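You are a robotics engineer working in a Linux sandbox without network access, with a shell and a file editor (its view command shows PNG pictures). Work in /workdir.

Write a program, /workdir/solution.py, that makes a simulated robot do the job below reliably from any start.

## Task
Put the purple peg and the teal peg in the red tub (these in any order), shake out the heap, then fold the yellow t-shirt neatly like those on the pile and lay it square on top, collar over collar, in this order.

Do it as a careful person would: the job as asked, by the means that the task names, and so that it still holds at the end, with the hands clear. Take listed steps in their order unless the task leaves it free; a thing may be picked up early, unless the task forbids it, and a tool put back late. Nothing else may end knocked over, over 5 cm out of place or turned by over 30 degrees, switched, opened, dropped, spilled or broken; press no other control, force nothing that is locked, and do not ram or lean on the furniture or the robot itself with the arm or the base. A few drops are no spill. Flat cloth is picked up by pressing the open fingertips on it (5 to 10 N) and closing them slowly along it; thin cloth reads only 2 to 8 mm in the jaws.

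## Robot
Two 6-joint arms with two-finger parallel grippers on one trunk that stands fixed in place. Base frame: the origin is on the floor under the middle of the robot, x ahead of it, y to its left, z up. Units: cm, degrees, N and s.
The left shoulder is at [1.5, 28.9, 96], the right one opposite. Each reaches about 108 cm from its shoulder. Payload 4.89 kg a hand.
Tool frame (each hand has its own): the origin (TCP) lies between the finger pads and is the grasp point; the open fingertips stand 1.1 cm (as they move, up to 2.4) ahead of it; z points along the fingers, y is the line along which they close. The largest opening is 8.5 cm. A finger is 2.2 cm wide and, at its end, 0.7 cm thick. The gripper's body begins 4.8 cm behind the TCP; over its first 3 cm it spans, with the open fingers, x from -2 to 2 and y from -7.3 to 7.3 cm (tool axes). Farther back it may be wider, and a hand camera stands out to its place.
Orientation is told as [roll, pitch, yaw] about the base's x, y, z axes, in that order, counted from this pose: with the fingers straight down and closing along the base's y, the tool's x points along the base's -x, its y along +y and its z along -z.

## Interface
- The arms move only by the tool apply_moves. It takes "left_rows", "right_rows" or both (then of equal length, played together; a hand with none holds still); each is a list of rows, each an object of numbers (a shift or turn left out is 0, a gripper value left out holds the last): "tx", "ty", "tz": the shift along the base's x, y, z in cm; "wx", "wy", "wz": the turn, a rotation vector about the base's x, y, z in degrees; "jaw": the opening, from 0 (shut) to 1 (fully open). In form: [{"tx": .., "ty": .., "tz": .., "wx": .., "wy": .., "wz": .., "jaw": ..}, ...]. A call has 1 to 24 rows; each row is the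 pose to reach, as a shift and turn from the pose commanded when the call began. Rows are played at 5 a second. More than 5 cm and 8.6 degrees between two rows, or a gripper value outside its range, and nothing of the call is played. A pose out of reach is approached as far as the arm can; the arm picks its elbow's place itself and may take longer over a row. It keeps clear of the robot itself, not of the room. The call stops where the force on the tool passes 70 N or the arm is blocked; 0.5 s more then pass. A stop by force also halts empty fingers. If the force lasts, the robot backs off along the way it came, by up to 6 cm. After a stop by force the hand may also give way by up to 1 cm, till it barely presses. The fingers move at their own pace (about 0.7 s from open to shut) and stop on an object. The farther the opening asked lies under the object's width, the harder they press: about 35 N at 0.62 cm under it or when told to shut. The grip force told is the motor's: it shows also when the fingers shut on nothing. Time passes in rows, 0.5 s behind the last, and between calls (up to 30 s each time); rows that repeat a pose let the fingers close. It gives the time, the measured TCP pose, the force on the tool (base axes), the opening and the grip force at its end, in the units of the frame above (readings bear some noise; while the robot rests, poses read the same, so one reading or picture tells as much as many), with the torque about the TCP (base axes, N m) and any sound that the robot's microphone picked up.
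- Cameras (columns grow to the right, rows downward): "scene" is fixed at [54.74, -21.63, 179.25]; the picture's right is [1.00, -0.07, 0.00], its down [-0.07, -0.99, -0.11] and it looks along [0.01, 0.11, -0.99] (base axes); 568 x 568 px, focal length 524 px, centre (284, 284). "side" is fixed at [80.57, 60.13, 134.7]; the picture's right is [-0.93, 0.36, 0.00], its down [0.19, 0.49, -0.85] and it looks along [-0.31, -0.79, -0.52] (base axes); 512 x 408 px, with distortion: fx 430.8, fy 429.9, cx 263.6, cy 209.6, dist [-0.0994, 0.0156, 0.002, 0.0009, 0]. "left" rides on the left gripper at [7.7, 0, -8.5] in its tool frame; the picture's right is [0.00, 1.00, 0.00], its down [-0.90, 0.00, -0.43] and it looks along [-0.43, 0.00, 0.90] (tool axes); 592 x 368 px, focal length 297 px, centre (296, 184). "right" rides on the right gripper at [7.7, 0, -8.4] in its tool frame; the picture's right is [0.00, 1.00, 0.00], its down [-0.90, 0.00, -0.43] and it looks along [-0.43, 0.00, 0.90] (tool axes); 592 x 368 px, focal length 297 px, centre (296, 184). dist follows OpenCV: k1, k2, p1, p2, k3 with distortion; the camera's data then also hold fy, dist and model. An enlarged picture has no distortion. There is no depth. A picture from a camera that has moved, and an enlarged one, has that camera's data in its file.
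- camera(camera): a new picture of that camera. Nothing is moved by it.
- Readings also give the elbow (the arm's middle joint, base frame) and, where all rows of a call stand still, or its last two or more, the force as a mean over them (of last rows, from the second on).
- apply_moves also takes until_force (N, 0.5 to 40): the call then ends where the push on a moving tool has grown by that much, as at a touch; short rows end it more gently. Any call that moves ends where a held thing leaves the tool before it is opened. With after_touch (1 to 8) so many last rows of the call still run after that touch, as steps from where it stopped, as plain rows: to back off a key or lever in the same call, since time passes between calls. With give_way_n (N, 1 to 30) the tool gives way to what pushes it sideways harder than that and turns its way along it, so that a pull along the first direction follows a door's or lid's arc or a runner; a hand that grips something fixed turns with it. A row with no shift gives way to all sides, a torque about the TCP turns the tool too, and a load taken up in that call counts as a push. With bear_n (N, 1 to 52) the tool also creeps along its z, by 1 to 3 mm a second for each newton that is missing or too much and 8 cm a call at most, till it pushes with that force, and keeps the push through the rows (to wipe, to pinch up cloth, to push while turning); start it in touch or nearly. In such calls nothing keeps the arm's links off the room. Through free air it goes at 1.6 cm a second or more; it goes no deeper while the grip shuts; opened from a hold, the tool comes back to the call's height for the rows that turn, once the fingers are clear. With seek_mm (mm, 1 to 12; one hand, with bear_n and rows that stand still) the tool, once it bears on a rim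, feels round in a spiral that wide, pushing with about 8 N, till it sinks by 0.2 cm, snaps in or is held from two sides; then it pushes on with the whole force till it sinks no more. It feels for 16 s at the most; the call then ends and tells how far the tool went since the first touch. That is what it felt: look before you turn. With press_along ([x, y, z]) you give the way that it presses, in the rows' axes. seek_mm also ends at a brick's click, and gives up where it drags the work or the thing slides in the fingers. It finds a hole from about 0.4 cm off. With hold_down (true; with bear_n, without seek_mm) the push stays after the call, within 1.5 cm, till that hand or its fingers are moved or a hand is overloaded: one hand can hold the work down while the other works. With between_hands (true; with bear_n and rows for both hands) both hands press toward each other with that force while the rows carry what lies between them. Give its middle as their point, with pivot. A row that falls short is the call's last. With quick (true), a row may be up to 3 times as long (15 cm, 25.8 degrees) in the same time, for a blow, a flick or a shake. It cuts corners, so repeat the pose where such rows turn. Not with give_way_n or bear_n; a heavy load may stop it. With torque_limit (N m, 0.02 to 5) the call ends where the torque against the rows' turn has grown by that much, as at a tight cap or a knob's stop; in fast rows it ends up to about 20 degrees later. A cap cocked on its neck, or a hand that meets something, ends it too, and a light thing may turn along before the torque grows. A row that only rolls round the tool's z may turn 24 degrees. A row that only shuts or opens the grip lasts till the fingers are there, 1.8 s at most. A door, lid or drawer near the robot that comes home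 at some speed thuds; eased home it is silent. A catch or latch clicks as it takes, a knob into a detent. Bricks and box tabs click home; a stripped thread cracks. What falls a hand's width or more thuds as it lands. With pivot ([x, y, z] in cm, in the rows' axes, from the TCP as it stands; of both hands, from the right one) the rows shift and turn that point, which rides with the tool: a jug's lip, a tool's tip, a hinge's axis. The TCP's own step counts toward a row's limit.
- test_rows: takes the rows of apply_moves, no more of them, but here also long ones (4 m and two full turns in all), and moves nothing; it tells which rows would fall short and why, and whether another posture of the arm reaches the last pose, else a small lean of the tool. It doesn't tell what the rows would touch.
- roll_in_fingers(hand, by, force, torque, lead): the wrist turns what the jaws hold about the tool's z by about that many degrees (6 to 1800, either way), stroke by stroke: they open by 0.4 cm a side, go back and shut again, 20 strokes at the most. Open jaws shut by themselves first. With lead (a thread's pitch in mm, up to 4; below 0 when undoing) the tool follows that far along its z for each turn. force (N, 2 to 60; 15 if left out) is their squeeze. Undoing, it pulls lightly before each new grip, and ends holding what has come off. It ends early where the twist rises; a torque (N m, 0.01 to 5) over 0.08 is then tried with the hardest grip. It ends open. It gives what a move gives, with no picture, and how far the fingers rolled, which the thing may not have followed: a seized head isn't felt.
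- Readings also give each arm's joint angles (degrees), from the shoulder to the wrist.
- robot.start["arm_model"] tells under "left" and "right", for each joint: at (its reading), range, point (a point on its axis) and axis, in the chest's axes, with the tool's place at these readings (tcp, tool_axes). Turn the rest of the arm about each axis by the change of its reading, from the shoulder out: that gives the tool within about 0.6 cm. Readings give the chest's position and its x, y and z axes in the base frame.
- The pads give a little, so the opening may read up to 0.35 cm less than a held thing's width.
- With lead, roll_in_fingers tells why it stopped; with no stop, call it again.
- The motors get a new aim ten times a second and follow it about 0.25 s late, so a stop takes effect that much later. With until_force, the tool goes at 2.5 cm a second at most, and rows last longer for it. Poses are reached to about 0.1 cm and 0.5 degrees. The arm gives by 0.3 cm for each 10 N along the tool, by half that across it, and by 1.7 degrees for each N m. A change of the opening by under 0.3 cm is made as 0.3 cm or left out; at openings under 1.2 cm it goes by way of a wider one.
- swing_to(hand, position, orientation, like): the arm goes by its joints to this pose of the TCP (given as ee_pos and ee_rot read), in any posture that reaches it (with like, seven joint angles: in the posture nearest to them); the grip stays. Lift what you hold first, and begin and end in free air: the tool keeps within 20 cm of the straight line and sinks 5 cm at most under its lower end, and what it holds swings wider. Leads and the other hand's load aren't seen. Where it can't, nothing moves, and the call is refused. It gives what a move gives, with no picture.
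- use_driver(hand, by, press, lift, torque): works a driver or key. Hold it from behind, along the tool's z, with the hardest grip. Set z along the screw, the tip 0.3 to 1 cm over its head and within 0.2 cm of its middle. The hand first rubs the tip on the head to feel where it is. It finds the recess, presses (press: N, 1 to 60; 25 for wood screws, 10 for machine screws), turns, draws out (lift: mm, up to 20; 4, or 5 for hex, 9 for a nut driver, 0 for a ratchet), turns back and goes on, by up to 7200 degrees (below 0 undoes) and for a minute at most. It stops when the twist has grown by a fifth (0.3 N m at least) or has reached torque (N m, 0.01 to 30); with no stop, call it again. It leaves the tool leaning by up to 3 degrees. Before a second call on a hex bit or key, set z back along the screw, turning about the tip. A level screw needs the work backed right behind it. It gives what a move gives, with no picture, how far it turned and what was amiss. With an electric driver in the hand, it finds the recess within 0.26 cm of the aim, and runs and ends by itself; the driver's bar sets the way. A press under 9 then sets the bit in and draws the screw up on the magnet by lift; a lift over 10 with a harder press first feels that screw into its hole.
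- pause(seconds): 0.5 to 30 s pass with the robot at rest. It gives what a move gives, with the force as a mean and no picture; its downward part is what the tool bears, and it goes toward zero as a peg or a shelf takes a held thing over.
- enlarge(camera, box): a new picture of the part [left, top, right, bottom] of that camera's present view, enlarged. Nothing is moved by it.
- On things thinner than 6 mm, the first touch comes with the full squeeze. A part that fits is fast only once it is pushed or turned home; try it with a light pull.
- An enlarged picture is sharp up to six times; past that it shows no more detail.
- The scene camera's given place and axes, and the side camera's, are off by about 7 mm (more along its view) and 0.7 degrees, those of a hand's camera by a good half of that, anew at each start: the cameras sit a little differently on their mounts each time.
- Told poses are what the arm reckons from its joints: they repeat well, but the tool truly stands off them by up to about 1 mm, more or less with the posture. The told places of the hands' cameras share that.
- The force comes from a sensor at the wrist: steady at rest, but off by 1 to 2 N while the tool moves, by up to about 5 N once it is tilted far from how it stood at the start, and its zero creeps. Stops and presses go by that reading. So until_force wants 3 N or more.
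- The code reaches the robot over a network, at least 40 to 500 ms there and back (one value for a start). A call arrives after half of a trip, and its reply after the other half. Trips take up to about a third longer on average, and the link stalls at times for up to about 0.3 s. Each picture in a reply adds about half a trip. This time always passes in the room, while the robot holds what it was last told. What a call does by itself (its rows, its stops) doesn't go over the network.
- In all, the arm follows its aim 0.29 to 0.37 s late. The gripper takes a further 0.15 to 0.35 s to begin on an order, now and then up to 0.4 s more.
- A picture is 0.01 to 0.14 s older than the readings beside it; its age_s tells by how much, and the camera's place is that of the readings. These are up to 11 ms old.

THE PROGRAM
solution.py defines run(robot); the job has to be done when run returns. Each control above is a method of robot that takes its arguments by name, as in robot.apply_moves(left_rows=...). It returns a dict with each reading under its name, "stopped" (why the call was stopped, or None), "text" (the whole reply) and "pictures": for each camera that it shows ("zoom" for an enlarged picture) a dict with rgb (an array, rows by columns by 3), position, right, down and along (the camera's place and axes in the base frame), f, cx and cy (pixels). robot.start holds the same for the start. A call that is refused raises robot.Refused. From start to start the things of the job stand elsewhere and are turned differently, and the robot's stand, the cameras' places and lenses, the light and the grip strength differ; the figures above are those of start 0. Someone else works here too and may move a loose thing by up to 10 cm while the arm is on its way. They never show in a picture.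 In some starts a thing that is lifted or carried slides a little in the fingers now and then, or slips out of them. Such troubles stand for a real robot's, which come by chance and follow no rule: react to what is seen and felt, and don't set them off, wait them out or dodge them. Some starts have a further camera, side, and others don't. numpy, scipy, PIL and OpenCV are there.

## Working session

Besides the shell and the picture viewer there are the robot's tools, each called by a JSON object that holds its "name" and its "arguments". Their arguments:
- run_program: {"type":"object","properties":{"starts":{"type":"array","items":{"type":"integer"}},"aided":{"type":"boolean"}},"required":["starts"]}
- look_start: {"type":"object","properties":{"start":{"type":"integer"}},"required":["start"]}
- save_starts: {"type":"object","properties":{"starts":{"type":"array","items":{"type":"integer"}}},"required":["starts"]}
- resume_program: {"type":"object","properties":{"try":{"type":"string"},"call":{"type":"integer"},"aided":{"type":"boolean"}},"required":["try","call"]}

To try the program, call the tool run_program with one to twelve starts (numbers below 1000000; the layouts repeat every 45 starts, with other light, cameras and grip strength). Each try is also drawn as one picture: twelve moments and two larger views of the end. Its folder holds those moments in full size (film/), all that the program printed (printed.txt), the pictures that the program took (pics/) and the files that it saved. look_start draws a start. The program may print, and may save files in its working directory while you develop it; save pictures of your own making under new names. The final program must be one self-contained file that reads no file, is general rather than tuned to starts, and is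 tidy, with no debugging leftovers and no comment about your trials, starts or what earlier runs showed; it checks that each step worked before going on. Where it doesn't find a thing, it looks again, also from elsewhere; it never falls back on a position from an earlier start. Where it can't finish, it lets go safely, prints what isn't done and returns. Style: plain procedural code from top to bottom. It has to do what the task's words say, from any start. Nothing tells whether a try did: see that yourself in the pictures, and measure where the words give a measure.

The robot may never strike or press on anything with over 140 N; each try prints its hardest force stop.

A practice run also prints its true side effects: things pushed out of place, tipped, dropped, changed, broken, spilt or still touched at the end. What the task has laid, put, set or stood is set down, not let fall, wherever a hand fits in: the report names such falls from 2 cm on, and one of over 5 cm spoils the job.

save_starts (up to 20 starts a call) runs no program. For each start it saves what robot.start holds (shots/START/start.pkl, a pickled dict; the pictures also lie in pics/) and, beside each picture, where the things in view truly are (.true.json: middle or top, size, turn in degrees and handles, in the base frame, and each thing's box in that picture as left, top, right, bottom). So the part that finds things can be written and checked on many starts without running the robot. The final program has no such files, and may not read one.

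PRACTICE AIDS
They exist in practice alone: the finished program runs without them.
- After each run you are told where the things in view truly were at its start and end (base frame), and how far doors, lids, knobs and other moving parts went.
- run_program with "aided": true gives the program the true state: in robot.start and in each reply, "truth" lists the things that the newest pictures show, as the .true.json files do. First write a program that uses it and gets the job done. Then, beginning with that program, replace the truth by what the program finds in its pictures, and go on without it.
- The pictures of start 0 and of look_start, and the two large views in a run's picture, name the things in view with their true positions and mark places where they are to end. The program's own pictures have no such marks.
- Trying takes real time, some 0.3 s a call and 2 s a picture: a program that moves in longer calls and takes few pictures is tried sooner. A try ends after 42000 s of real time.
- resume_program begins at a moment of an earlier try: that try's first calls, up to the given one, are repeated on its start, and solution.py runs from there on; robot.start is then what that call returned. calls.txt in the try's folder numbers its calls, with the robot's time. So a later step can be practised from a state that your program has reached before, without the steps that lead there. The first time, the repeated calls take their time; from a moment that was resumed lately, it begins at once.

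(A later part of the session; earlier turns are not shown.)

```bash
cd /workdir; cat src/p/5_cloth.py
```

```text
# ---------------------------------------------------------------- pinching cloth

def pinch(places, across, opening, turn, follows, height, steps, lean=(0, 0)):
    """Presses each hand's open fingertips on the cloth at its place and shuts them along a direction, in so
    many steps. Each hand shifts by its follow as it shuts, and it can turn on by turn afterwards."""
    square = wrap(angle_of(across) - 90, 180)
    yaws = {hand: [yaw + twist for yaw in (square, square - 180, square + 180)
                   if abs(yaw) < 140 and abs(yaw + turn + 20 * SIDE[hand]) < 148
                   for twist in (0, -10, 10, -20, 20, -30, 30, -40, 40)] for hand in places}
    if len(places) == 1:
        travel({hand: parked(hand) for hand in HANDS if hand not in places})
    poses = choose({hand: pitched(place, yaws[hand] or [square], opening, lean) for hand, place in places.items()})
    down, rows = {}, {}
    for hand in poses:
        down[hand], shut = shifted(poses[hand], up=height), shifted(poses[hand], follows[hand], height, 0.0)
        down[hand][:3] += finger_shortening(opening) * tool_axes(down[hand][None])[0, :, 2]
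        rows[hand] = np.vstack([np.linspace(down[hand], shifted(shut, opening=1.4), steps + 1)[1:], shut])
    travel({hand: shifted(down[hand], up=2.4) for hand in down})
    if play(rows_through([down], 0.9)) or any(state["reply"][hand + "_contact_force"][2] > 28 for hand in down):
        state["elbow room"] -= 1.0
        raise Missed("the fingers came down on something")
    if play(rows) or not hold_cloth(down):
        raise Missed("the fingers caught no cloth")
    hand_shots("pinch", down)  #dev


def pinch_edge(grips, across, turn=0.0, opening=EDGE_OPENING, height=0.0, lean=(0, 0)):
    """Pinches the shirt's edge at each hand's grip. The outer finger sweeps the edge toward the inner one."""
    inward = {hand: across * np.sign((state["shirt"] - grips[hand]) @ across) for hand in grips}
    pinch({hand: grips[hand] + (opening / 2 - EDGE_CLEARANCE) * inward[hand] for hand in grips}, across, opening, turn,
          {hand: EDGE_FOLLOW * opening / 2 * inward[hand] for hand in grips}, height, 4, lean)


def release(aways, opening=3.5):
    """Opens the jaws and draws each hand off the cloth in its direction."""
    move({hand: shifted(state[hand], opening=opening) for hand in aways})
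    move(*with_leans([{hand: shifted(state[hand], share * aways[hand], up) for hand in aways}
                      for share, up in ((1, 0.3), (1.3, 5))]), pace=2.5)


def lowered(poses, height):
    return {hand: shifted(high, up=min(state["table"] + height - high[2], 0)) for hand, high in poses.items()}


def let_go():
    """Lowers whatever the hands hold to the table, opens them and lifts them clear."""
    holding = [hand for hand in HANDS if holds(hand)]
    if any(state[hand][2] > state["table"] + 18 for hand in holding):
        for hand in HANDS:
            if hand not in holding:
                play(rows_through([{hand: shifted(state[hand], up=3)}, {hand: parked(hand)}]))
        room = np.minimum(state["room"], 16) - 0.15 * np.linalg.norm(MAP - [70, -5], axis=-1)
        state["shirt"] = MAP.reshape(-1, 2)[room.argmax()]
        across = state["shirt"] - np.mean([state[hand][:2] for hand in holding], 0)
        over = {hand: shifted(state[hand], across) for hand in holding}
        play(rows_through(with_leans([over, lowered(over, 10)]), 3.0))
    if any(state[hand][2] > state["table"] + 3 for hand in holding):
        play(rows_through(with_leans([lowered({hand: state[hand] for hand in holding}, 2)]), 1.0), until_force=5)
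    shut = [hand for hand in HANDS if state[hand][6] < 1.4]
    if shut:
        play(rows_through([{hand: shifted(state[hand], opening=4.0) for hand in shut}]))
    play(rows_through([raised({hand: state[hand] for hand in HANDS})]))


def persist(step, *arguments):
    """Runs a step that begins with a look at the shirt, and runs it again after a missed pinch."""
    for _ in range(2):
        try:
            return step(*arguments)
        except Missed as missed:
            note("MISSED", missed)  #dev
            let_go()
    return step(*arguments)


def see_shirt(height, share=0.5):
    return find_shirt(look(state["shirt"]), height, share)


# ---------------------------------------------------------------- shaking out

def find_site(footprint, reached, angles, wish):
    """The place and direction on the table at which a footprint has room and the hands reach their
    points. All are given as (ahead, to the left); reached lists (hand, point, radius)."""
    origins = MAP[::4, ::4].reshape(-1, 2)
    origins = origins[np.linalg.norm(origins - wish, axis=1) < 30]
    best = (np.inf, None, None)
    for angle in angles:
        frame = axes_of(heading(angle))
        room = map_value(state["room"], origins[:, None] + footprint @ frame).min(1)
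        cost = np.maximum(2.0 - room, 0) ** 2 + 0.04 * np.linalg.norm(origins - wish, axis=1) + abs(angle - angles[0]) / 10
        for hand, point, radius in reached:
            places = origins + point @ frame
            cost += np.maximum(np.linalg.norm(places - ARM_FOOT[hand][:2], axis=1) - radius, 0) ** 2 / 30
            cost += np.maximum(ELBOW_ROOM - map_value(state["elbow room"], places), 0) ** 2 / 8
        if cost.min() < best[0]:
            best = (cost.min(), origins[cost.argmin()], frame[0])
    note("site", best[0], best[1], angle_of(best[2]))  #dev
    return best[1:]


def covering(profile):
    """Points all over a symmetric shape, given as (ahead, half width) pairs."""
    stations, halves = np.transpose(profile)
    return np.array([(ahead, share * np.interp(ahead, stations, halves))
                     for ahead in np.union1d(stations, np.arange(stations[0], stations[-1], 3))
                     for share in np.linspace(-1, 1, 11)])


def pair(middle, axis, span, height, yaws, lean=0.0):
    """Poses for two hands that hold an edge square to the axis."""
    return {hand: pose(middle + SIDE[hand] * span / 2 * left_of(axis), height, yaws[hand], lean * axis) for hand in HANDS}


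def hand_span():
    return np.linalg.norm(state["left"][:2] - state["right"][:2])


def hand_turn(places, axis):
    """By how much the line between the hands must turn to lie square to the axis."""
    return wrap(angle_of(left_of(axis)) - angle_of(places["left"][:2] - places["right"][:2]))


def draw_taut(goal):
    """Moves the hands toward a goal until the cloth between them pulls."""
    check_grip(HANDS)
    play(rows_through([goal], 0.5), until_force=3)
    check_grip(HANDS)


def hang_and_shake(middle, axis, drop, loose, widest):
    """Lifts the pinched shirt clear of the table, draws it taut between the hands and shakes it.
    Returns the hands' yaws."""
    start, span = (state["left"][:2] + state["right"][:2]) / 2, hand_span()
    turn = hand_turn(state, axis)
    loose = max(loose, span - 1)
    widest = max(widest, loose + 3)
    wishes = []
    for share, rise in ((0, 0.25), (0.15, 0.55), (0.4, 0.8), (0.7, 1)):
        wishes.append(pair(start + share * (middle - start), heading(angle_of(axis) - (1 - share) * turn),
                           span + share * (loose - span), rise * (drop + 3),
                           {hand: state[hand][3] + share * turn for hand in HANDS}))
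    yaws = {hand: state[hand][3] + turn for hand in HANDS}
    *goals, highest = with_leans(wishes + [pair(middle, axis, widest, drop + 14, yaws)])
    taut = {hand: shifted(highest[hand], up=-11) for hand in HANDS}
    move(*goals, {hand: shifted(taut[hand], -SIDE[hand] * (widest - loose) / 2 * left_of(axis)) for hand in HANDS})
    draw_taut(taut)
    high, = with_leans([{hand: shifted(state[hand], up=11) for hand in HANDS}])
    if play({hand: np.repeat([high[hand], state[hand]] * 2, (2, 2, 2, 4), 0) for hand in HANDS}, quick=True):
        raise Mishap("the shake was cut short")
    check_grip(HANDS)
    fixed_shots("hang")  #dev
    return yaws


def pinch_heap(points, axis):
    """Pinches a heap at the two ends of its longest span, for holding it square to the axis."""
    angle = max(range(-135, 45, 3), key=lambda each: np.ptp(points @ heading(each)))
    places = {}
    for hand in HANDS:
        end = farthest(points, -SIDE[hand] * heading(angle))
        places[hand] = points[np.linalg.norm(points - end, axis=1) < 5].mean(0)
    note("ends", places)  #dev
    pinch(places, left_of(heading(angle)), HEAP_OPENING, hand_turn(places, axis), dict.fromkeys(HANDS, (0, 0)), 0.2, 0)


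def pinch_sleeves(points, frame, axis):
    """Pinches a spread shirt by its sleeves, for holding it square to the axis."""
    upper = points[(points - frame["origin"]) @ frame["axis"] > 0.55 * frame["length"]]
    grips = {hand: farthest(upper, (-0.3, SIDE[hand]) @ axes_of(frame["axis"])) for hand in HANDS}
    note("sleeves", grips)  #dev
    pinch_edge(grips, left_of(frame["axis"]), hand_turn(grips, axis))


def shake_by_ends(frame):
    """Takes the heap by its ends, or a shirt with a known frame by its sleeves, shakes it and lays it down
    sideways. Returns the direction of the free edge."""
    shirt = see_shirt(0.5, 0.85)[0]
    snap("heap", shirt)  #dev
    start = SLEEVE_DROP - 3
    origin, axis = find_site(covering([(3, 10), (10, 15), (start - 8, 16.5), (start - 0.5, 16.5)]),
                             [("right", (start, -21), 98), ("right", (0, -20), 96), ("left", (0, 20), 78)],
                             [90, 86, 82, 94], state["shirt"] - [2, 19])
    if frame:
        pinch_sleeves(cells(shirt), frame, axis)
    else:
        pinch_heap(cells(shirt), axis)
    yaws = hang_and_shake(origin + start * axis, axis, SLEEVE_DROP, 0 if frame else 32, 44)
    move(*with_leans([pair(origin + ahead * axis, axis, hand_span() - slack, height, yaws)
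                      for ahead, height, slack in ((start - 5, SLEEVE_DROP - 8, 0.5), (10, 10.5, 1), (0, 2.0, 2))]), pace=3.5)
    release(dict.fromkeys(HANDS, -0.5 * axis), 5.0)
    state["shirt"] = origin + 12 * axis
    return axis


def shake_by_hem(outward):
    """Takes the shirt by the corners of the hem that lies outward, shakes it and swings it out face down,
    with the hem toward the robot. Returns the direction of the collar."""
    shirt, views = see_shirt(0.5)
    snap("lay1", shirt)  #dev
    note("print", *[print_area(shirt, views, (colour,)) for colour in ("red", "teal", "blue", "white")])  #dev
    face_up = print_area(shirt, views, ("red",)) < print_area(shirt, views, ("teal", "white")) + 1
    corners = [farthest(cells(shirt), heading(angle_of(outward) + turn)) for turn in (38, -38)]
    along = unit(corners[0] - corners[1])
    grips = dict(zip(HANDS if face_up else HANDS[::-1], (corners[0] - 1.5 * along, corners[1] + 1.5 * along)))
    hem, axis = find_site(covering([(-2.5, 8), (-0.5, 16), (2, 17), (6, 16), (19, 15.5), (24, 19), (30, 23), (36, 23), (41, 10)]),
                          [(hand, (ahead, aside * SIDE[hand]), 97) for hand in HANDS
                           for ahead, aside in ((SWING_REACH, 14), (32, 20), (3, 15.5))],
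                          [0, -4, 4, -8, 8, -12, 12, -16, 16], state["shirt"] - [20, -7])
    note("hem", corners, face_up)  #dev
    pinch_edge(grips, left_of(along), hand_turn(grips, axis))
    yaws = hang_and_shake(hem + (SWING_REACH - 26) * axis, axis, HEM_DROP, 24, 32)

    far, landed = with_leans([pair(hem + SWING_REACH * axis, axis, hand_span(), HEM_DROP + 5.5, yaws, 15),
                              pair(hem + EDGE_BITE * axis, axis, hand_span() - 1, 1.3, yaws, 20)])
    move({hand: shifted(far[hand], -26 * axis, -3) for hand in HANDS})
    rows = {}
    for hand in HANDS:
        throw = [shifted(far[hand], back * axis, up) for back, up in ((-18, -2), (-8, -1), (0, 0), (-1, -7), (-4, -14))]
        rows[hand] = np.vstack([throw, np.linspace(throw[-1], landed[hand], 10)[1:]])
    note("swing", far, landed, [arm_balls(hand, rows[hand])[1].max() for hand in HANDS])  #dev
    if play(rows, quick=True):
        raise Mishap("the swing was cut short")
    check_grip(HANDS)
    release(dict.fromkeys(HANDS, -1.5 * axis))
    state["shirt"] = hem + 20 * axis
    return axis


def lies_flat(shirt, frame):
    """Whether the body has its full length, and its full width all the way up from the hem."""
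    points, left, stations = cells(shirt) - frame["origin"], left_of(frame["axis"]), np.arange(2.5, 20, 2.5)
    widths = outline(points, left, -stations) + outline(points, -left, stations)
    note("widths", widths)  #dev
    return widths.min() > 0.63 * frame["length"] and frame["length"] > 1.2 * frame["width"]


def shake_out():
    """Shakes the shirt out until it lies flat and face down. Returns its cells and its frame."""
    frame = None
    for _ in range(4):
        try:
            axis = persist(shake_by_hem, persist(shake_by_ends, frame))
            shirt, views = see_shirt(0.5)
            frame = measure_shirt(shirt, axis)
            note("frame", frame); snap("lay2", shirt)  #dev
            if _ < FORCE_REDO: continue  #dev
            if lies_flat(shirt, frame) and print_area(shirt, views, ("teal", "white")) < 15:
                return shirt, frame
        except Mishap as mishap:
            note("MISHAP", mishap)  #dev
            let_go()
            frame = None
    raise GiveUp("the shirt would not lie flat")


# ---------------------------------------------------------------- folding

def carry_over(grips, line, outward, rests):
    """Carries the edge that was pinched at the grips in an arch across a line, to rest at each hand's height."""
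    wishes = []
    for angle in (35, 70, 105, 145, 180):
        wish, share = {}, angle / 180
        for hand, grip in grips.items():
            radius = max((grip - line) @ outward - EDGE_BITE, 1.0)
            beyond = (state[hand][:2] - line) @ outward
            slack = np.interp(radius, (4, 10), (-0.5, 0.6))
            aside = radius * heading(angle)[0] + (beyond - radius) * max(1 - 2 * share, 0) + slack * share
            wish[hand] = pose(within_reach(hand, state[hand][:2] + (aside - beyond) * outward),
                              FOLD_ARCH * radius * heading(angle)[1] + rests[hand] * min(1.6 * share + 0.3, 1),
                              state[hand][3], FOLD_LEAN * share * outward)
        wishes.append(wish)
    move(*with_leans(wishes), pace=3.0)
    check_grip(grips)
    hand_shots("fold", grips)  #dev
    release(dict.fromkeys(grips, -3.0 * outward), 3.0)


def side_grips(shirt, frame, far_hand, outward):
    """Where to take a side of the shirt: its sleeve by the far hand, and by the other hand near the hem,
    where there is room."""
    points = cells(shirt)
    ahead = (points - frame["origin"]) @ frame["axis"]
    edge = np.array([farthest(points[abs(ahead - station) < 0.6], outward) for station in np.arange(2.4, 6)])
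    low = edge[np.minimum(map_value(state["elbow room"], edge), ELBOW_ROOM).argmax()]
    sleeve = farthest(points[ahead > frame["length"] / 2], unit(outward + 0.3 * frame["axis"])) - 0.5 * frame["axis"]
    return {hand: sleeve if hand == far_hand else low for hand in HANDS}


def fold_side(shirt, frame, far_hand, line, outward, layers):
    """Folds what lies beyond a line in across it. Returns the shirt's cells afterwards."""
    for attempts_left in range(4, -1, -1):
        grips = side_grips(shirt, frame, far_hand, outward)
        grips = {hand: grip for hand, grip in grips.items() if (grip - line) @ outward > 2.2}
        note("side", far_hand, grips, line, outward)  #dev
        if not grips:
            return shirt
        if not attempts_left:
            raise Mishap("a side of the shirt would not fold in")
        try:
            pinch_edge(grips, outward)
            carry_over(grips, line, outward, {hand: 1.3 + 0.5 * layers if hand == far_hand else 1.6 for hand in grips})
        except Mishap as missed:
            note("MISSED", missed)  #dev
            let_go()
        shirt = see_shirt(0.7)[0]
        snap("side", shirt)  #dev


def fold_sides(shirt, frame):
    """Folds both sides in, to the width of the pile, and the hem a little narrower so that it will not show.
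    Returns the shirt's cells afterwards."""
    for layers, hand in enumerate(HANDS, 1):
        outward = SIDE[hand] * left_of(frame["axis"])
        line = frame["origin"] + ((state["pile"]["width"] + WIDTH_MARGIN) / 2 - TAPER) * outward
        flare = (TAPER + SIDE[hand] * COLLAR_SHIFT) / frame["length"]
        shirt = fold_side(shirt, frame, hand, line, unit(outward - flare * frame["axis"]), layers)
    return shirt


def end_grip(shirt, frame, side, inset=2.1):
    """The point of a folded shirt's lower edge just inside its left (1) or right (-1) corner."""
    points = cells(shirt) - frame["origin"]
    corner = np.median(outline(points, side * left_of(frame["axis"]), -side * np.arange(3, 8)))
    aside = side * (corner - inset)
    reach = outline(points, -frame["axis"], [-aside])[0]
    return frame["origin"] + np.array([-reach, aside]) @ axes_of(frame["axis"])


def fold_hem_up(shirt, axis):
    """Folds the hem up toward the collar, to the length of the pile. If the collar lies too far off, the
    shirt is first drawn nearer."""
    for _ in range(3):
        strip = measure_shirt(shirt, axis)
        note("strip", strip)  #dev
        axis = strip["axis"]
        grips = {hand: end_grip(shirt, strip, SIDE[hand]) for hand in HANDS}
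        half = strip["length"] - state["pile"]["length"] - LENGTH_MARGIN
        try:
            pinch_edge(grips, axis)
        except Missed as missed:
            note("MISSED", missed)  #dev
            let_go()
            shirt = see_shirt(0.7)[0]
            continue
        nearer = max(np.linalg.norm(grips[hand] + (2 * half - EDGE_BITE) * axis - ARM_FOOT[hand][:2]) for hand in HANDS) - 99
        note("nearer", nearer)  #dev
        if nearer > 2.5:
            move(*with_leans([{hand: shifted(state[hand], -back * axis, 6) for hand in HANDS} for back in (0, nearer - 2.2)]),
                 pace=2.5)
            grips = {hand: grips[hand] - nearer * axis for hand in HANDS}
        line = (grips["left"] + grips["right"]) / 2 + half * axis
        carry_over(grips, line, -axis, dict.fromkeys(HANDS, 2.8))
        state["shirt"] = line + 11 * axis
        return axis
    raise Mishap("the hem would not fold up")


# ---------------------------------------------------------------- stacking

def see_folded(axis, front_up):
    """The cells and the frame of the folded shirt on the table."""
    pictures = look(state["shirt"], 50)
    shirt = find_folded(pictures, 1.2)
    folded = measure_shirt(shirt, axis)
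    note("bundle", folded); snap("bundle", shirt)  #dev
    if any(abs(folded[size] - state["pile"][size]) > 5.5 for size in ("width", "length")):
        raise GiveUp("the folded shirt has not the size of those on the pile")
    if front_up and print_area(shirt, [from_above(picture, 1.2) for picture in pictures], ("red", "white")) < 5:
        raise GiveUp("the folded shirt does not lie front up")
    return shirt, folded


def turn_over(axis):
    """Lifts the folded shirt by the corners of its last fold and lays it down front up, turned so that one
    of these corners points toward the pile. Returns the new direction of the collar."""
    shirt, folded = see_folded(axis, front_up=False)
    axis, length = folded["axis"], folded["length"]
    edge, facing = find_site(covering([(-2, 10), (length + FLIP_DRAG, 10)]),
                             [("left", (3, -6.5), 91), ("right", (3, 6.5), 88), ("right", (length - 4, 6.5), 88)],
                             [125, 130, 135, 140, 145], state["pile"]["middle"] + [-18, 34])
    turn = wrap(angle_of(-facing) - angle_of(axis))
    pinch_edge({hand: end_grip(shirt, folded, SIDE[hand]) for hand in HANDS}, axis, turn, FOLD_OPENING, 0.15)
    start, span = (state["left"][:2] + state["right"][:2]) / 2, hand_span() + 0.3
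    yaws = {hand: state[hand][3] for hand in HANDS}
    wishes = [pair(start + ahead * axis, axis, span, height, yaws) for ahead, height in ((1, 7), (4, 17), (4, length + 4))]
    across = edge + (length + FLIP_DRAG + 1) * facing - start - 4 * axis
    wishes += [pair(start + 4 * axis + share * across, heading(angle_of(axis) + share * turn), span, length + 4,
                    {hand: yaws[hand] + share * turn for hand in HANDS}, -share * FLIP_LEAN) for share in (0.33, 0.67, 1)]
    wishes += [pair(edge + ahead * facing, -facing, span, height, {hand: yaws[hand] + turn for hand in HANDS}, -FLIP_LEAN)
               for ahead, height in ((length / 2 + FLIP_DRAG + 1, length / 2 + 2.5), (FLIP_DRAG + 4, 4), (3, 1.6))]
    goals = with_leans(wishes)
    note("flip", turn, goals[5], goals[-1])  #dev
    move(*goals[:6], pace=3.0)
    check_grip(HANDS)
    fixed_shots("flip")  #dev
    move(*goals[6:], pace=2.2)
    check_grip(HANDS)
    release(dict.fromkeys(HANDS, -2.5 * facing), 3.5)
    state["shirt"] = edge + length / 2 * facing
    return facing


def drag_path(start, first, goal, last, trail):
    """A way for a pinched corner from start to goal along which the cloth, trailing behind it by a length,
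    swings from the first heading to the last. Returns its places and how far the cloth has turned at each."""
    ends = start - trail * first, goal - trail * last
    pulls = np.linalg.norm(goal - start) * np.linspace(0.1, 0.8, 12)
    share = np.linspace(0, 1, 49)[:, None]
    paths = []
    for out in pulls:
        for into in pulls:
            second, third = ends[0] + out * first, ends[1] - into * last
            near = (1 - share) ** 2 * ends[0] + 2 * share * (1 - share) * second + share ** 2 * third
            far = (1 - share) ** 2 * second + 2 * share * (1 - share) * third + share ** 2 * ends[1]
            paths.append(within_reach("right", near + share * (far - near) + trail * unit(far - near), DRAG_REACH))
    paths = np.array(paths)
    headings = np.tile(first, paths.shape[:2] + (1,))
    for step in range(1, len(share)):
        headings[:, step] = unit(paths[:, step] - paths[:, step - 1] + trail * headings[:, step - 1])
    slant = np.degrees(np.arccos(np.clip((unit(np.diff(paths, axis=1)) * headings[:, 1:]).sum(-1), -1, 1)))
    miss = np.degrees(np.linalg.norm(headings[:, -1] - last, axis=1))
    reach = np.linalg.norm(paths - ARM_FOOT["right"][:2], axis=-1).max(1)
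    best = (miss ** 2 / 4 + (slant.max(1) / 15) ** 2 + slant[:, -8:].mean(1) / 10 + np.maximum(reach - 100, 0) / 5).argmin()
    note("path miss", miss[best], "slant", slant[best].max(), slant[best, -1], "reach", reach[best])  #dev
    return paths[best, 2::2], wrap(angle_of(headings[best, 2::2].T) - angle_of(first))


def collar_bearing(shirt, axis):
    """The direction from the right hand to the middle of the folded shirt's collar end."""
    along, across = axes_of(axis) @ (cells(shirt) - state["right"][:2]).T
    across = across[along > along.max() - 7]
    return angle_of(axis) + angle_of([along.max() - 2, (across.min() + across.max()) / 2])


def drag(places, yaws, goal):
    """Draws the pinched corner through the places: high enough to clear the pile's edge, and down to the goal."""
    pile, wishes = state["pile"], []
    for place, yaw in zip(places, yaws):
        outside = (abs(axes_of(pile["axis"]) @ (place - pile["middle"])) - [pile["length"] / 2, pile["width"] / 2]).max()
        height = min(np.interp(outside, (6, 9 + DRAG_LIFT), (pile["height"] + DRAG_LIFT, 5)),
                     pile["height"] + 1.6 + DRAG_DESCENT * np.linalg.norm(goal - place))
        wishes.append({"right": pose(place, height, yaw, (DRAG_PITCH, 12) @ axes_of(heading(yaw)))})
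    move(*with_leans(wishes), pace=3.0)
    check_grip(["right"])


def draw_onto_pile(axis):
    """Pinches the right corner of the last fold and draws the shirt by it up onto the pile. The hand pinches
    with a lean, so that righting it raises the other corner too. Near the end the left hand looks how the
    shirt trails, and the rest of the way is bent to set it straight."""
    shirt, folded = see_folded(axis, front_up=True)
    axis, pile = folded["axis"], state["pile"]
    for inset in np.arange(2.3, 5.5, 0.5):
        grip = end_grip(shirt, folded, -1, inset)
        corner = axes_of(axis) @ (grip - folded["middle"]) + [FOLD_OPENING - EDGE_CLEARANCE - 0.3, -0.5]
        goal = pile["middle"] + (corner - [0.6, 0]) @ axes_of(pile["axis"])
        if np.linalg.norm(goal - ARM_FOOT["right"][:2]) < MAX_REACH:
            break
    note("inset", inset)  #dev
    pinch_edge({"right": grip}, axis, wrap(angle_of(pile["axis"]) - angle_of(axis)), FOLD_OPENING, 0.15,
               -CORNER_PITCH * left_of(axis))
    held, bearing = state["right"], collar_bearing(shirt, axis)
    lever = corner - [DRAG_CENTRE, 0]
    first, last = [unit(lever) @ axes_of(each) for each in (axis, pile["axis"])]
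    places, turns = drag_path(held[:2], first, goal, last, (lever @ lever + DRAG_SPREAD ** 2) / np.linalg.norm(lever))
    to_go = np.linalg.norm(places - goal, axis=1)
    stop = max(abs(to_go - LOOK_DISTANCE).argmin(), 1)
    note("drag", corner, goal, "held", held, "bearing", bearing, "stop", places[stop], turns[stop], turns[-1], to_go[stop])  #dev
    drag([held[:2], *places[:stop + 1]], [held[3], *held[3] + turns[:stop + 1]], goal)

    trailing = heading(angle_of(axis) + turns[stop])
    travel(choose({"left": viewpoints(places[stop] + 15 * heading(bearing + turns[stop]), 42, -55)}))
    error = wrap(collar_bearing(find_shirt([photograph("left")], 1.5)[0], trailing) - bearing - turns[stop])
    swerve = np.clip(SWERVE_GAIN * (SWERVE_ZERO - error), -4, 5)
    swerve += SWERVE_ADD  #dev
    note("DRAG", state["right"], "error", error, "swerve", swerve); snap("drag", n=1); side_shot()  #dev
    bend = np.interp(to_go / to_go[stop], (0, 0.35, 0.7, 1), (0, 1, 1, 0))[:, None] * swerve * left_of(-last)
    drag(within_reach("right", places + bend, DRAG_REACH)[stop + 1:], held[3] + turns[stop + 1:], goal)
    note("END", state["right"])  #dev
    release({"right": 2.0 * last}, 4.0)


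def check_stack():
    """Compares the edges of the laid shirt with those of the pile."""
    pile = state["pile"]
    shirt = find_folded(pile_pictures(), pile["height"] + 1.2)
    points = (cells(shirt) - pile["middle"]) @ axes_of(pile["axis"]).T
    beyond = abs(np.percentile(points, (0.2, 99.8), axis=0)) - [pile["length"] / 2, pile["width"] / 2] - PILE_ROUNDING
    note("laid", measure_shirt(shirt, pile["axis"]), "beyond", beyond.ravel()); snap("laid", shirt)  #dev
    if abs(beyond).max() > TOLERANCE:
        raise GiveUp("an edge of the shirt lies %.1f cm off the pile's" % abs(beyond).max())


def stack_shirt(axis):
    axis = persist(turn_over, axis)
    locate_pile()
    persist(draw_onto_pile, axis)
    check_stack()


def run(robot):
    state.clear()
    state.update(robot=robot, reply=robot.start, obstacles=[])
    variant()  #dev
    state.update({hand: measured_pose(hand, 0) for hand in HANDS})
    left_to_do = ["put the pegs in the tub", "shake out the heap", "fold the t-shirt", "lay it square on the pile"]
    try:
        pictures = survey()
        snap("survey")  #dev
        put_pegs_in_tub(pictures)
        left_to_do.pop(0)
        study_pile(pictures)
        find_shirt(pictures, 2.0)
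        map_table(pictures + look(state["shirt"] - [8, 0]))
        shirt, frame = shake_out()
        left_to_do.pop(0)
        axis = fold_hem_up(fold_sides(shirt, frame), frame["axis"])
        left_to_do.pop(0)
        stack_shirt(axis)
        left_to_do.pop(0)
    except (Mishap, GiveUp, robot.Refused, ValueError, IndexError) as trouble:
        note("TROUBLE", trouble, __import__("traceback").format_exc()); fixed_shots("trouble")  #dev
        let_go()
        print("Not done: %s (%s)." % (", ".join(left_to_do), trouble))
```

```bash
cd /workdir; cat src/dev.py src/v16.py; cat mock.py; cat mockall.sh; cat score.py
```

```text
# ---- development hooks
import os, time, pickle, sys
_LOG = open('log.txt', 'a'); _D = {'pics': [], 'n': 0, 't0': time.time(), 'truth': None}
np.set_printoptions(precision=1, suppress=True, linewidth=250)
def _fmt(x):
    if isinstance(x, dict): return '{' + ' '.join('%s:%s' % (k, _fmt(v)) for k, v in x.items() if k != 'cells') + '}'
    if isinstance(x, (list, tuple)): return '[' + ' '.join(_fmt(v) for v in x) + ']'
    if isinstance(x, (float, np.floating)): return '%.4g' % x
    if isinstance(x, np.ndarray) and x.shape == (2,) and abs(np.linalg.norm(x) - 1) < 1e-3: return '<%.1f>' % angle_of(x)
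    return str(x)
def note(*a): _LOG.write(' '.join(_fmt(x) for x in a) + '\n'); _LOG.flush()
def _caller():
    f = sys._getframe(2); names = []
    while f and len(names) < 2:
        if f.f_code.co_name not in ('play', 'move', 'choose', 'with_leans', '<listcomp>', '<dictcomp>'): names.append(f.f_code.co_name)
        f = f.f_back
    return '<'.join(names)
def brief(r, n, options):
    extra = [l for l in r['text'].split('\n') if l and not l.startswith(('clock', 'left_', 'right_', 'chest')) and 'joints allow' not in l]
    note('  .', _caller(), 'n%d' % n, options or '', 'clk', r['clock'], 'real %.0f' % (time.time() - _D['t0']),
         *['| %s F%s w%.2f' % (measured_pose(h, state[h][3])[:6], np.array(r[h + '_contact_force']), r[h + '_width']) for h in HANDS], r['stopped'] or '', extra or '')
def tight(options, balls, strains, best):
    o = overlap(*[balls[h][best[h]][None] for h in HANDS])[0]; s = [strains[h][best[h]] for h in HANDS]
    if o > 0.3 or max(s) > 0.3: note('  TIGHT', _caller(), 'overlap', o, 'strain', s, *[options[h][0][best[h]] for h in HANDS])
class _Spy:
    def __init__(s, robot): s.r = robot; s.Refused = robot.Refused
    def __getattr__(s, k): return getattr(s.r, k)
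    def camera(s, camera):
        r = s.r.camera(camera=camera)
        if r.get('truth'): _D['truth'] = {**(_D['truth'] or {}), **{t['name']: t for t in r['truth']}}
        return r
def keep(cam, picture): _D['pics'] = _D['pics'][-3:] + [(cam, dict(picture), state['reply'].get(cam + '_width'))]
def snap(tag, mask=None, n=2):
    _D['n'] += 1; t = (_D['truth'] or {}).get('yellow t-shirt')
    if t and tag not in ('peg', 'tub', 'pegs', 'pile'): note('TRUTH', tag, {k: v for k, v in t.items() if k not in ('name', 'box', 'corners')})
    pickle.dump({'pics': _D['pics'][-n:], 'truth': _D['truth'], 'mask': None if mask is None else np.packbits(mask), 'table': state['table'],
                 'hands': {h: state[h] for h in HANDS}, 'pile': {k: v for k, v in state.get('pile', {}).items() if k != 'cells'}}, open('%02d_%s.pkl' % (_D['n'], tag), 'wb'))
def _shots(tag, cams):
    _D['truth'] = {k: v for k, v in (_D['truth'] or {}).items() if k != 'yellow t-shirt'}
    for c in cams: keep(c, state['robot'].camera(camera=c)['pictures'][c])
    snap(tag, n=len(cams))
def hand_shots(tag, hands):
    if tag in SHOTS: _shots(tag + 'H', list(hands))
def fixed_shots(tag):
    if tag in SHOTS: _shots(tag + 'F', [c for c in ('side', 'scene') if c in state['robot'].start['pictures']][:2])
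SHOTS = ('trouble',)
def start_number(): return int(os.getcwd().split('start')[-1].split('_')[0])
def variant():
    state['robot'] = _Spy(state['robot'])
    v = VARIANTS.get(start_number(), {}); globals().update(v); note('variant', v)
_find_site = find_site
def find_site(footprint, reached, angles, wish):
    o, a = _find_site(footprint, reached, angles, wish); _D['n'] += 1
    im = np.dstack([np.clip(state['room'] * 20 + 128, 0, 255).astype('u1')] * 3); im[state['room'] < 0, 2] = 0
    for h, d in state["obstacles"][-1:]: im[abs(d) < 0.3] = (255, 0, 255)
    for p in o + np.array(footprint) @ np.array([a, left_of(a)]): cv2.circle(im, tuple(int(v) for v in ((p - MAP_CORNER) / CELL)[::-1]), 2, (0, 0, 255), -1)
    cv2.imwrite('%02d_site.png' % _D['n'], np.rot90(im)); return o, a
FORCE_REDO = 0
SWERVE_ADD = 0
SIDE_SHOT = True
def side_shot():
    if not SIDE_SHOT: return
    try:
        R = state['robot']; d = angle_of(state['pile']['middle'] - [62, 22]); move({'left': pose((62, 22), 26, d, 40 * heading(d), state['left'][6])})
        p = R.camera(camera='left')['pictures']['left']
        r = np.r_[state['pile']['middle'] + 9 * state['pile']['axis'], 81] - p['position']; z = r @ p['along']
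        u, v, k = p['cx'] + p['f'] * (r @ p['right']) / z, p['cy'] + p['f'] * (r @ p['down']) / z, p['f'] / z
        e = R.enlarge(camera='left', box=[int(max(u - 27 * k, 0)), int(max(v - 17 * k, 0)), int(min(u + 27 * k, 591)), int(min(v + 17 * k, 367))])
        keep('zoom', e['pictures']['zoom']); snap('sideshot', n=1)
    except Exception as error: note('SHOT FAILED', repr(error))
VARIANTS = {n: dict(SWERVE_ADD=b) for n, b in {294: 3, 292: 3, 283: 3, 274: -3, 278: -3, 290: -3}.items()}
import pickle,sys,os,json,numpy as np,cv2,time
from scipy.spatial.transform import Rotation as Rot
src=open('/workdir/solution.py').read()
D=np.diag([-1.,1,-1]); HN=('left','right')
def hd(a): return np.array([np.cos(np.radians(a)),np.sin(np.radians(a))])
def lf(v): return np.array([-v[1],v[0]])
def rect(c,yaw,a,b): e=hd(yaw);f=lf(e); return np.array([c+e*a/2*i+f*b/2*j for i,j in((1,1),(-1,1),(-1,-1),(1,-1))])
def layout(no):
    tr={}
    for c in ('scene','left','right','side'):
        for t in json.load(open(f'/workdir/shots/{no}/pics/000_{c}.true.json'))['things']: tr[t['name']]=t
    return {**pickle.load(open('/workdir/layouts.pkl','rb'))[no],**tr}
class Refused(Exception): pass
class R:
    Refused=Refused
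    def __init__(s,no,g):
        s.g=g; s.start=pickle.load(open(f'/workdir/shots/{no}/start.pkl','rb')); tr=layout(no); s.no=no
        s.H=H=np.array(tr['yellow t-shirt']['centre'][:2]); get=lambda k,d:(np.array(tr[k]['centre'][:2]),tr[k]['yaw']) if k in tr else d
        s.o={'tub':get('red tub',0),'purple':get('purple peg',0),'teal':get('teal peg',0),'basket':get('small washing basket',(H+[-8,32],-135)),'pile':get('folded blue t-shirt',(H+[22.5,-38.5],-42))}
        s.p={h:(np.array(s.start[h+'_ee_pos']),Rot.from_euler('xyz',s.start[h+'_ee_rot'],degrees=True).as_matrix()@D) for h in HN}
        s.w={h:8.5 for h in HN}; s.held={h:None for h in HN}; s.t=0; s.stage=0; s.sg=1 if tr['yellow t-shirt']['neck'][0]>H[0] else -1; s.worst=0
        s.shirt=[(H+s.sg*np.array([[11.5,-5],[10.5,3.5],[4,4],[0,9],[-8,4],[-12,2],[-9,-3],[-3,-7]]),0,0.6,(205,175,70)),(rect(H,0,9,8),0,9,(205,175,70))]
    def rep(s,stopped=None):
        r={'clock':round(s.t,1),'text':'','stopped':stopped,'pictures':{}}
        for h in HN:
            r[h+'_ee_pos']=s.p[h][0].tolist(); r[h+'_ee_rot']=Rot.from_matrix(s.p[h][1]@D).as_euler('xyz',degrees=True).tolist(); r[h+'_width']=s.w[h]; r[h+'_contact_force']=[0,0,0]; r[h+'_finger_force']=0
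        return r
    def tip(s,h): return s.p[h][0]+2.4*s.p[h][1][:,2]
    def released(s):
        Y=(205,175,70); a,b=s.tip('left')[:2],s.tip('right')[:2]; m=(a+b)/2; l=(a-b)/np.linalg.norm(a-b); ax=-lf(l); s.stage+=1
        if s.stage==3 and s.g.get('FORCE_REDO') and not hasattr(s,'redone'): s.stage=1; s.redone=1; s.sg=-1
        P=lambda pts,o,ax:np.array([o+p*ax+q*lf(ax) for p,q in pts])
        if s.stage==1:
            s.shirt=[(P([(-1,20),(4,19),(23,14.5),(23,-14.5),(4,-19),(-1,-20)],m,ax),0,.6,Y)]
            s.shirt+=[(P([(1,2),(4,2),(4,-2),(1,-2)],m,ax),.6,.6,(225,85,55))] if s.sg>0 else [(P([(1,8),(4,8),(4,-8),(1,-8)],m,ax),.6,.6,(225,220,210))]
        else:
            if s.stage==2: s.fr=(m-2.7*ax,ax)
            half=lambda f:[(0,6.6),(40,8.6),(41,6),(39,0)] if f else [(0,15.5),(25,15.5),(23,18.5),(31,22.5),(38.5,15.5),(41,6),(39,0)]
            if s.stage<6: s.shirt=[(P(half(s.stage>3)+[(p,-q) for p,q in half(s.stage>4)[::-1]],*s.fr),0,.6,Y)]

            if s.stage==6: s.shirt=[(P([(-17,7.6),(4,8.8),(4,-8.8),(-17,-7.6)],m,ax),0,2,Y)]
            if s.stage==7: s.shirt=[(P([(-3,8.3),(19,9.3),(19,-9.3),(-3,-8.3)],m,-ax),0,2,Y),(P([(-1,7),(2,7),(2,-7),(-1,-7)],m,-ax),2,2,(225,220,210))]
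            if s.stage>=8:
                c,y=s.o['pile']; s.shirt=[(P([(-11,9.5),(11,9.5),(11,-9.5),(-11,-9.5)],c,hd(y+90)),4.2,6.3,Y)]
    def apply_moves(s,until_force=None,quick=False,**k):
        n=None; base=dict(s.p); stopped=None; k={h:k[h+'_rows'] for h in HN if h+'_rows' in k}; ns={len(v) for v in k.values()}
        assert len(ns)==1 and 1<=min(ns)<=24,ns
        for i in range(min(ns)):
            rel=False; s.t+=.2
            for h,rows in k.items():
                w=rows[i]; p=base[h][0]+[w['tx'],w['ty'],w['tz']]; Rr=Rot.from_rotvec(np.radians([w['wx'],w['wy'],w['wz']])).as_matrix()@base[h][1]
                q=3 if quick else 1
                assert np.linalg.norm(p-s.p[h][0])<=5*q and np.degrees(Rot.from_matrix(Rr@s.p[h][1].T).magnitude())<=8.6*q,'step'
                s.p[h]=(p,Rr); t=s.tip(h)
                fl=78.2 if np.linalg.norm(t[:2]-s.o['pile'][0])<9 else 74
                if until_force and t[2]<fl: s.p[h]=(p+[0,0,fl-t[2]],Rr); stopped='touch'
                if s.held[h] in s.o: s.o[s.held[h]]=(t[:2],np.degrees(np.arctan2(-Rr[1,0],-Rr[0,0])))
                if 'jaw' in w:
                    assert 0<=w['jaw']<=1; j=w['jaw']*8.5
                    if j<1.4 and not s.held[h] and t[2]<78:
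                        for c in ('purple','teal'):
                            if np.linalg.norm(t[:2]-s.o[c][0])<1.5: s.held[h]=c
                        if j<.1 and not s.held[h] and np.linalg.norm(s.o['tub'][0]-s.o['teal'][0])<6 and t[2]<76: s.held[h]='cloth'
                    if j>2 and s.held[h]: rel|=s.held[h]=='cloth'; s.held[h]=None
                    s.w[h]=j if not s.held[h] else .4 if s.held[h]=='cloth' else 1.64
            if until_force==3 and np.linalg.norm(s.tip('left')-s.tip('right'))>(28 if s.stage==1 else 41): stopped='taut'
            if rel and not getattr(s,'slipped',0)==1: s.released()
            elif rel: s.slipped=2
            if os.environ.get('SLIP')==str(s.stage) and not hasattr(s,'slipped') and s.held['right']=='cloth' and s.tip('right')[2]>float(os.environ.get('Z',80)):
                s.held['right']=None; s.w['right']=0; s.slipped=1 if s.held['left'] else 2; stopped='the held thing left the tool'
            s.check()
            if stopped: break
        s.t+=.7
        return s.rep(stopped)
    def check(s):
        g=s.g; st=g['state']
        if 'table' not in st: return
        old=st['reply']; st['reply']=s.rep(); sh=[g['arm_balls'](h,g['measured_pose'](h,st[h][3])[None]) for h in HN]; o=g['overlap'](sh[0][0],sh[1][0])[0]
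        if max(o,sh[0][1][0],sh[1][1][0])>0.9: s.bad.append((round(s.t,1),[f for f in (sys._getframe(i).f_code.co_name for i in (3,4,5)) if f not in('play','move')][0],s.stage,round(o,1),round(sh[0][1][0],1),round(sh[1][1][0],1)))
        st['reply']=old
    def camera(s,camera):
        p=dict(s.start['pictures'][camera])
        if camera in HN:
            t,Rr=s.p[camera]; p.update(position=t+Rr@[7.7,0,-8.5],right=Rr@[0,1,0],down=Rr@[-.903,0,-.43],along=Rr@[-.43,0,.903])
            im=np.full((368,592,3),(120,117,110),'u1')
            def draw(poly,z0,z1,col):
                poly=np.vstack([np.linspace(a,b,40) for a,b in zip(poly,np.roll(poly,-1,0))]); out=[]
                for z in np.linspace(z0,z1,max(1,int((z1-z0)*2))):
                    d=np.c_[poly,np.full(len(poly),74+z)]-p['position']; w=d@p['along']; ok=w>2
                    if ok.sum()>2: cv2.fillPoly(im,[np.rint(np.c_[p['cx']+p['f']*(d@p['right'])/w,p['cy']+p['f']*(d@p['down'])/w][ok]*8).astype('i4')],col,cv2.LINE_AA,3)
            c=s.H+[-49,7]; u=hd(-45);v=hd(45)
            draw(np.array([c,c+u*160,c+u*160+v*72,c+v*72]),0,0,(200,170,125))
            draw(rect(*s.o['basket'],28,19),0,8.5,(225,222,210)); draw(rect(*s.o['tub'],15,9),0,3,(175,65,50))
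            draw(rect(*s.o['pile'],18.9,22.9),0,2.1,(50,85,55)); draw(rect(*s.o['pile'],18.9,22.9),2.1,4.2,(85,130,190))
            c,y=s.o['pile']; draw(np.array([c+a*hd(y+90)+b*hd(y) for a,b in [(9,5),(6,0),(9,-5),(6.8,0)]]),4.2,4.2,(60,95,150))
            for k,col in (('purple',(140,85,185)),('teal',(55,165,150))):
                if k not in s.held.values(): draw(rect(*s.o[k],8.4,1.8),0,1.6,col)
            if 'cloth' not in s.held.values():
                for l in s.shirt: draw(*l)
            elif s.stage==7:
                y=np.degrees(np.arctan2(-s.p['right'][1][1,0],-s.p['right'][1][0,0])); draw(s.tip('right')[:2]+np.array([[-3,-2.8],[19,-3],[19,15.5],[-3,14]])@np.array([hd(y+90),hd(y+180)]),0,2,(205,175,70))
            p['rgb']=im
        r=s.rep(); r['pictures']={camera:p}; s.t+=.3; return r
    def enlarge(s,camera,box): assert box[0]<box[2] and box[1]<box[3],box; r=s.camera(camera); r['pictures']={'zoom':r['pictures'][camera]}; return r
    def pause(s,seconds): s.t+=seconds; return s.rep()
if __name__=='__main__':
  for no in map(int,sys.argv[1:]):
    d=f'/tmp/mk/x_start{no}'; os.makedirs(d,exist_ok=True); os.chdir(d); os.system('rm -f *'); g={}; exec(compile(src,'solution.py','exec'),g)
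    g.update(eval(os.environ.get('V','{}'))); r=R(no%45,g); r.bad=[]; t0=time.process_time(); g['run'](r)
    bad={}
    for b in [b for b in r.bad if 'peg' not in b[1]]: k=b[1:3]; bad[k]=np.maximum(bad.get(k,0),b[3:]).round(1)
    print('start',no,'sim',round(r.t),'cpu',round(time.process_time()-t0,1),'stage',r.stage,{k:v.tolist() for k,v in bad.items()})
cd /workdir; (python3 mock.py 0 1 2 3 4 5 6 7 8 9 > /tmp/a.txt 2>&1 & python3 mock.py 10 11 12 13 14 15 16 17 18 19 > /tmp/b.txt 2>&1; wait); cat /tmp/a.txt /tmp/b.txt | cut -c1-330
"""score.py run [starts]: the laid shirt in the frame of the true pile"""
import sys,re
exec(open('/workdir/lib.py').read())
from ortho import sheet
def frame_view(p,c,ax,z,s=11,hw=16,hl=17):
    v,u=np.indices((2*hl*s,2*hw*s)); W=c+((hl-v/s)[...,None]*ax+(hw-u/s)[...,None]*left_of(ax))
    r=np.dstack([W,np.full(u.shape,z)])-p['position']; d=r@p['along']
    return cv2.remap(p['rgb'],(p['cx']+p['f']*(r@p['right'])/d).astype('f4'),(p['cy']+p['f']*(r@p['down'])/d).astype('f4'),cv2.INTER_CUBIC)
ims=[]
for run in sys.argv[1].split(','):
  for dname in sorted(glob.glob(f'/workdir/runs/{run}_start*'),key=lambda s:int(s.split('start')[-1])):
    n=dname.split('start')[-1]
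    if len(sys.argv)>2 and n not in sys.argv[2].split(','): continue
    fs=sorted(glob.glob(dname+'/*_laid.pkl'))
    if not fs: print(n,'-'); continue
    setup(run,n)
    for f in (fs[:1] if run=='012' else fs):
        d,ps=load(f); pile=d['pile']; b=(d['truth'] or {}).get('folded blue t-shirt')
        first=pickle.load(open(sorted(glob.glob(dname+'/*_pile.pkl'))[-1],'rb'))['truth']; b=(first or {}).get('folded blue t-shirt')
        c,ax=(np.array(b['centre'][:2]),heading(b['yaw']+90)) if b else (pile['middle'],pile['axis'])
        m=find_folded(ps,pile["height"]+1.0); P=(cells(m)-c)@axes_of(ax).T
        lo,hi=P.min(0)-.12,P.max(0)+.12; plo,phi=np.percentile(P,2,0),np.percentile(P,98,0); r=rectangle(P)
        t=(d['truth'] or {}).get('yellow t-shirt'); nk=axes_of(ax)@(np.array(t['neck'][:2])-c) if t else np.zeros(2)
        e=[-lo[0]-11.45,hi[0]-11.45,hi[1]-9.45,-lo[1]-9.45]
        txt='%.1fx%.1f f%+.1f c%+.1f l%+.1f r%+.1f fill%.2f'%(hi[1]-lo[1],hi[0]-lo[0],*e,len(P)*CELL**2/np.prod(hi-lo))
        print(run,n.ljust(4),txt,'own %.1fx%.1f a%+.0f fill %.2f'%(r['width'],r['length'],wrap(angle_of(r['axis']),90),len(P)*CELL**2/(r['width']+.25)/(r['length']+.25)),'out %.1f'%max((plo-lo).max(),(hi-phi).max()),'neck',nk.round(1),t and (round(t['neck'][2]-78.2,1),round(t['top_z']-78.2,1)),'seen pile off',(axes_of(ax)@(pile['middle']-c)).round(1),round(wrap(angle_of(pile['axis'])-angle_of(ax)),1))
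        s=9; im=frame_view(ps[-1] if 'last' in sys.argv else ps[0],c,ax,d['table']+pile['height']+1.0,s).copy(); px=lambda q:(int((16-q[1])*s),int((17-q[0])*s))
        cv2.rectangle(im,px((11.45,9.45)),px((-11.45,-9.45)),(0,0,0),1)
        if t:
            for q in t['own_corners']+[t['neck']]: cv2.circle(im,px(axes_of(ax)@(np.array(q[:2])-c)),2,(255,0,255),1)
        cv2.putText(im,run+'/'+n,(3,12),0,.42,(200,0,200)); cv2.putText(im,txt,(1,im.shape[0]-4),0,.37,(0,0,0)); ims.append(im)
sheet(ims,6 if len(ims)>12 else 4)
```

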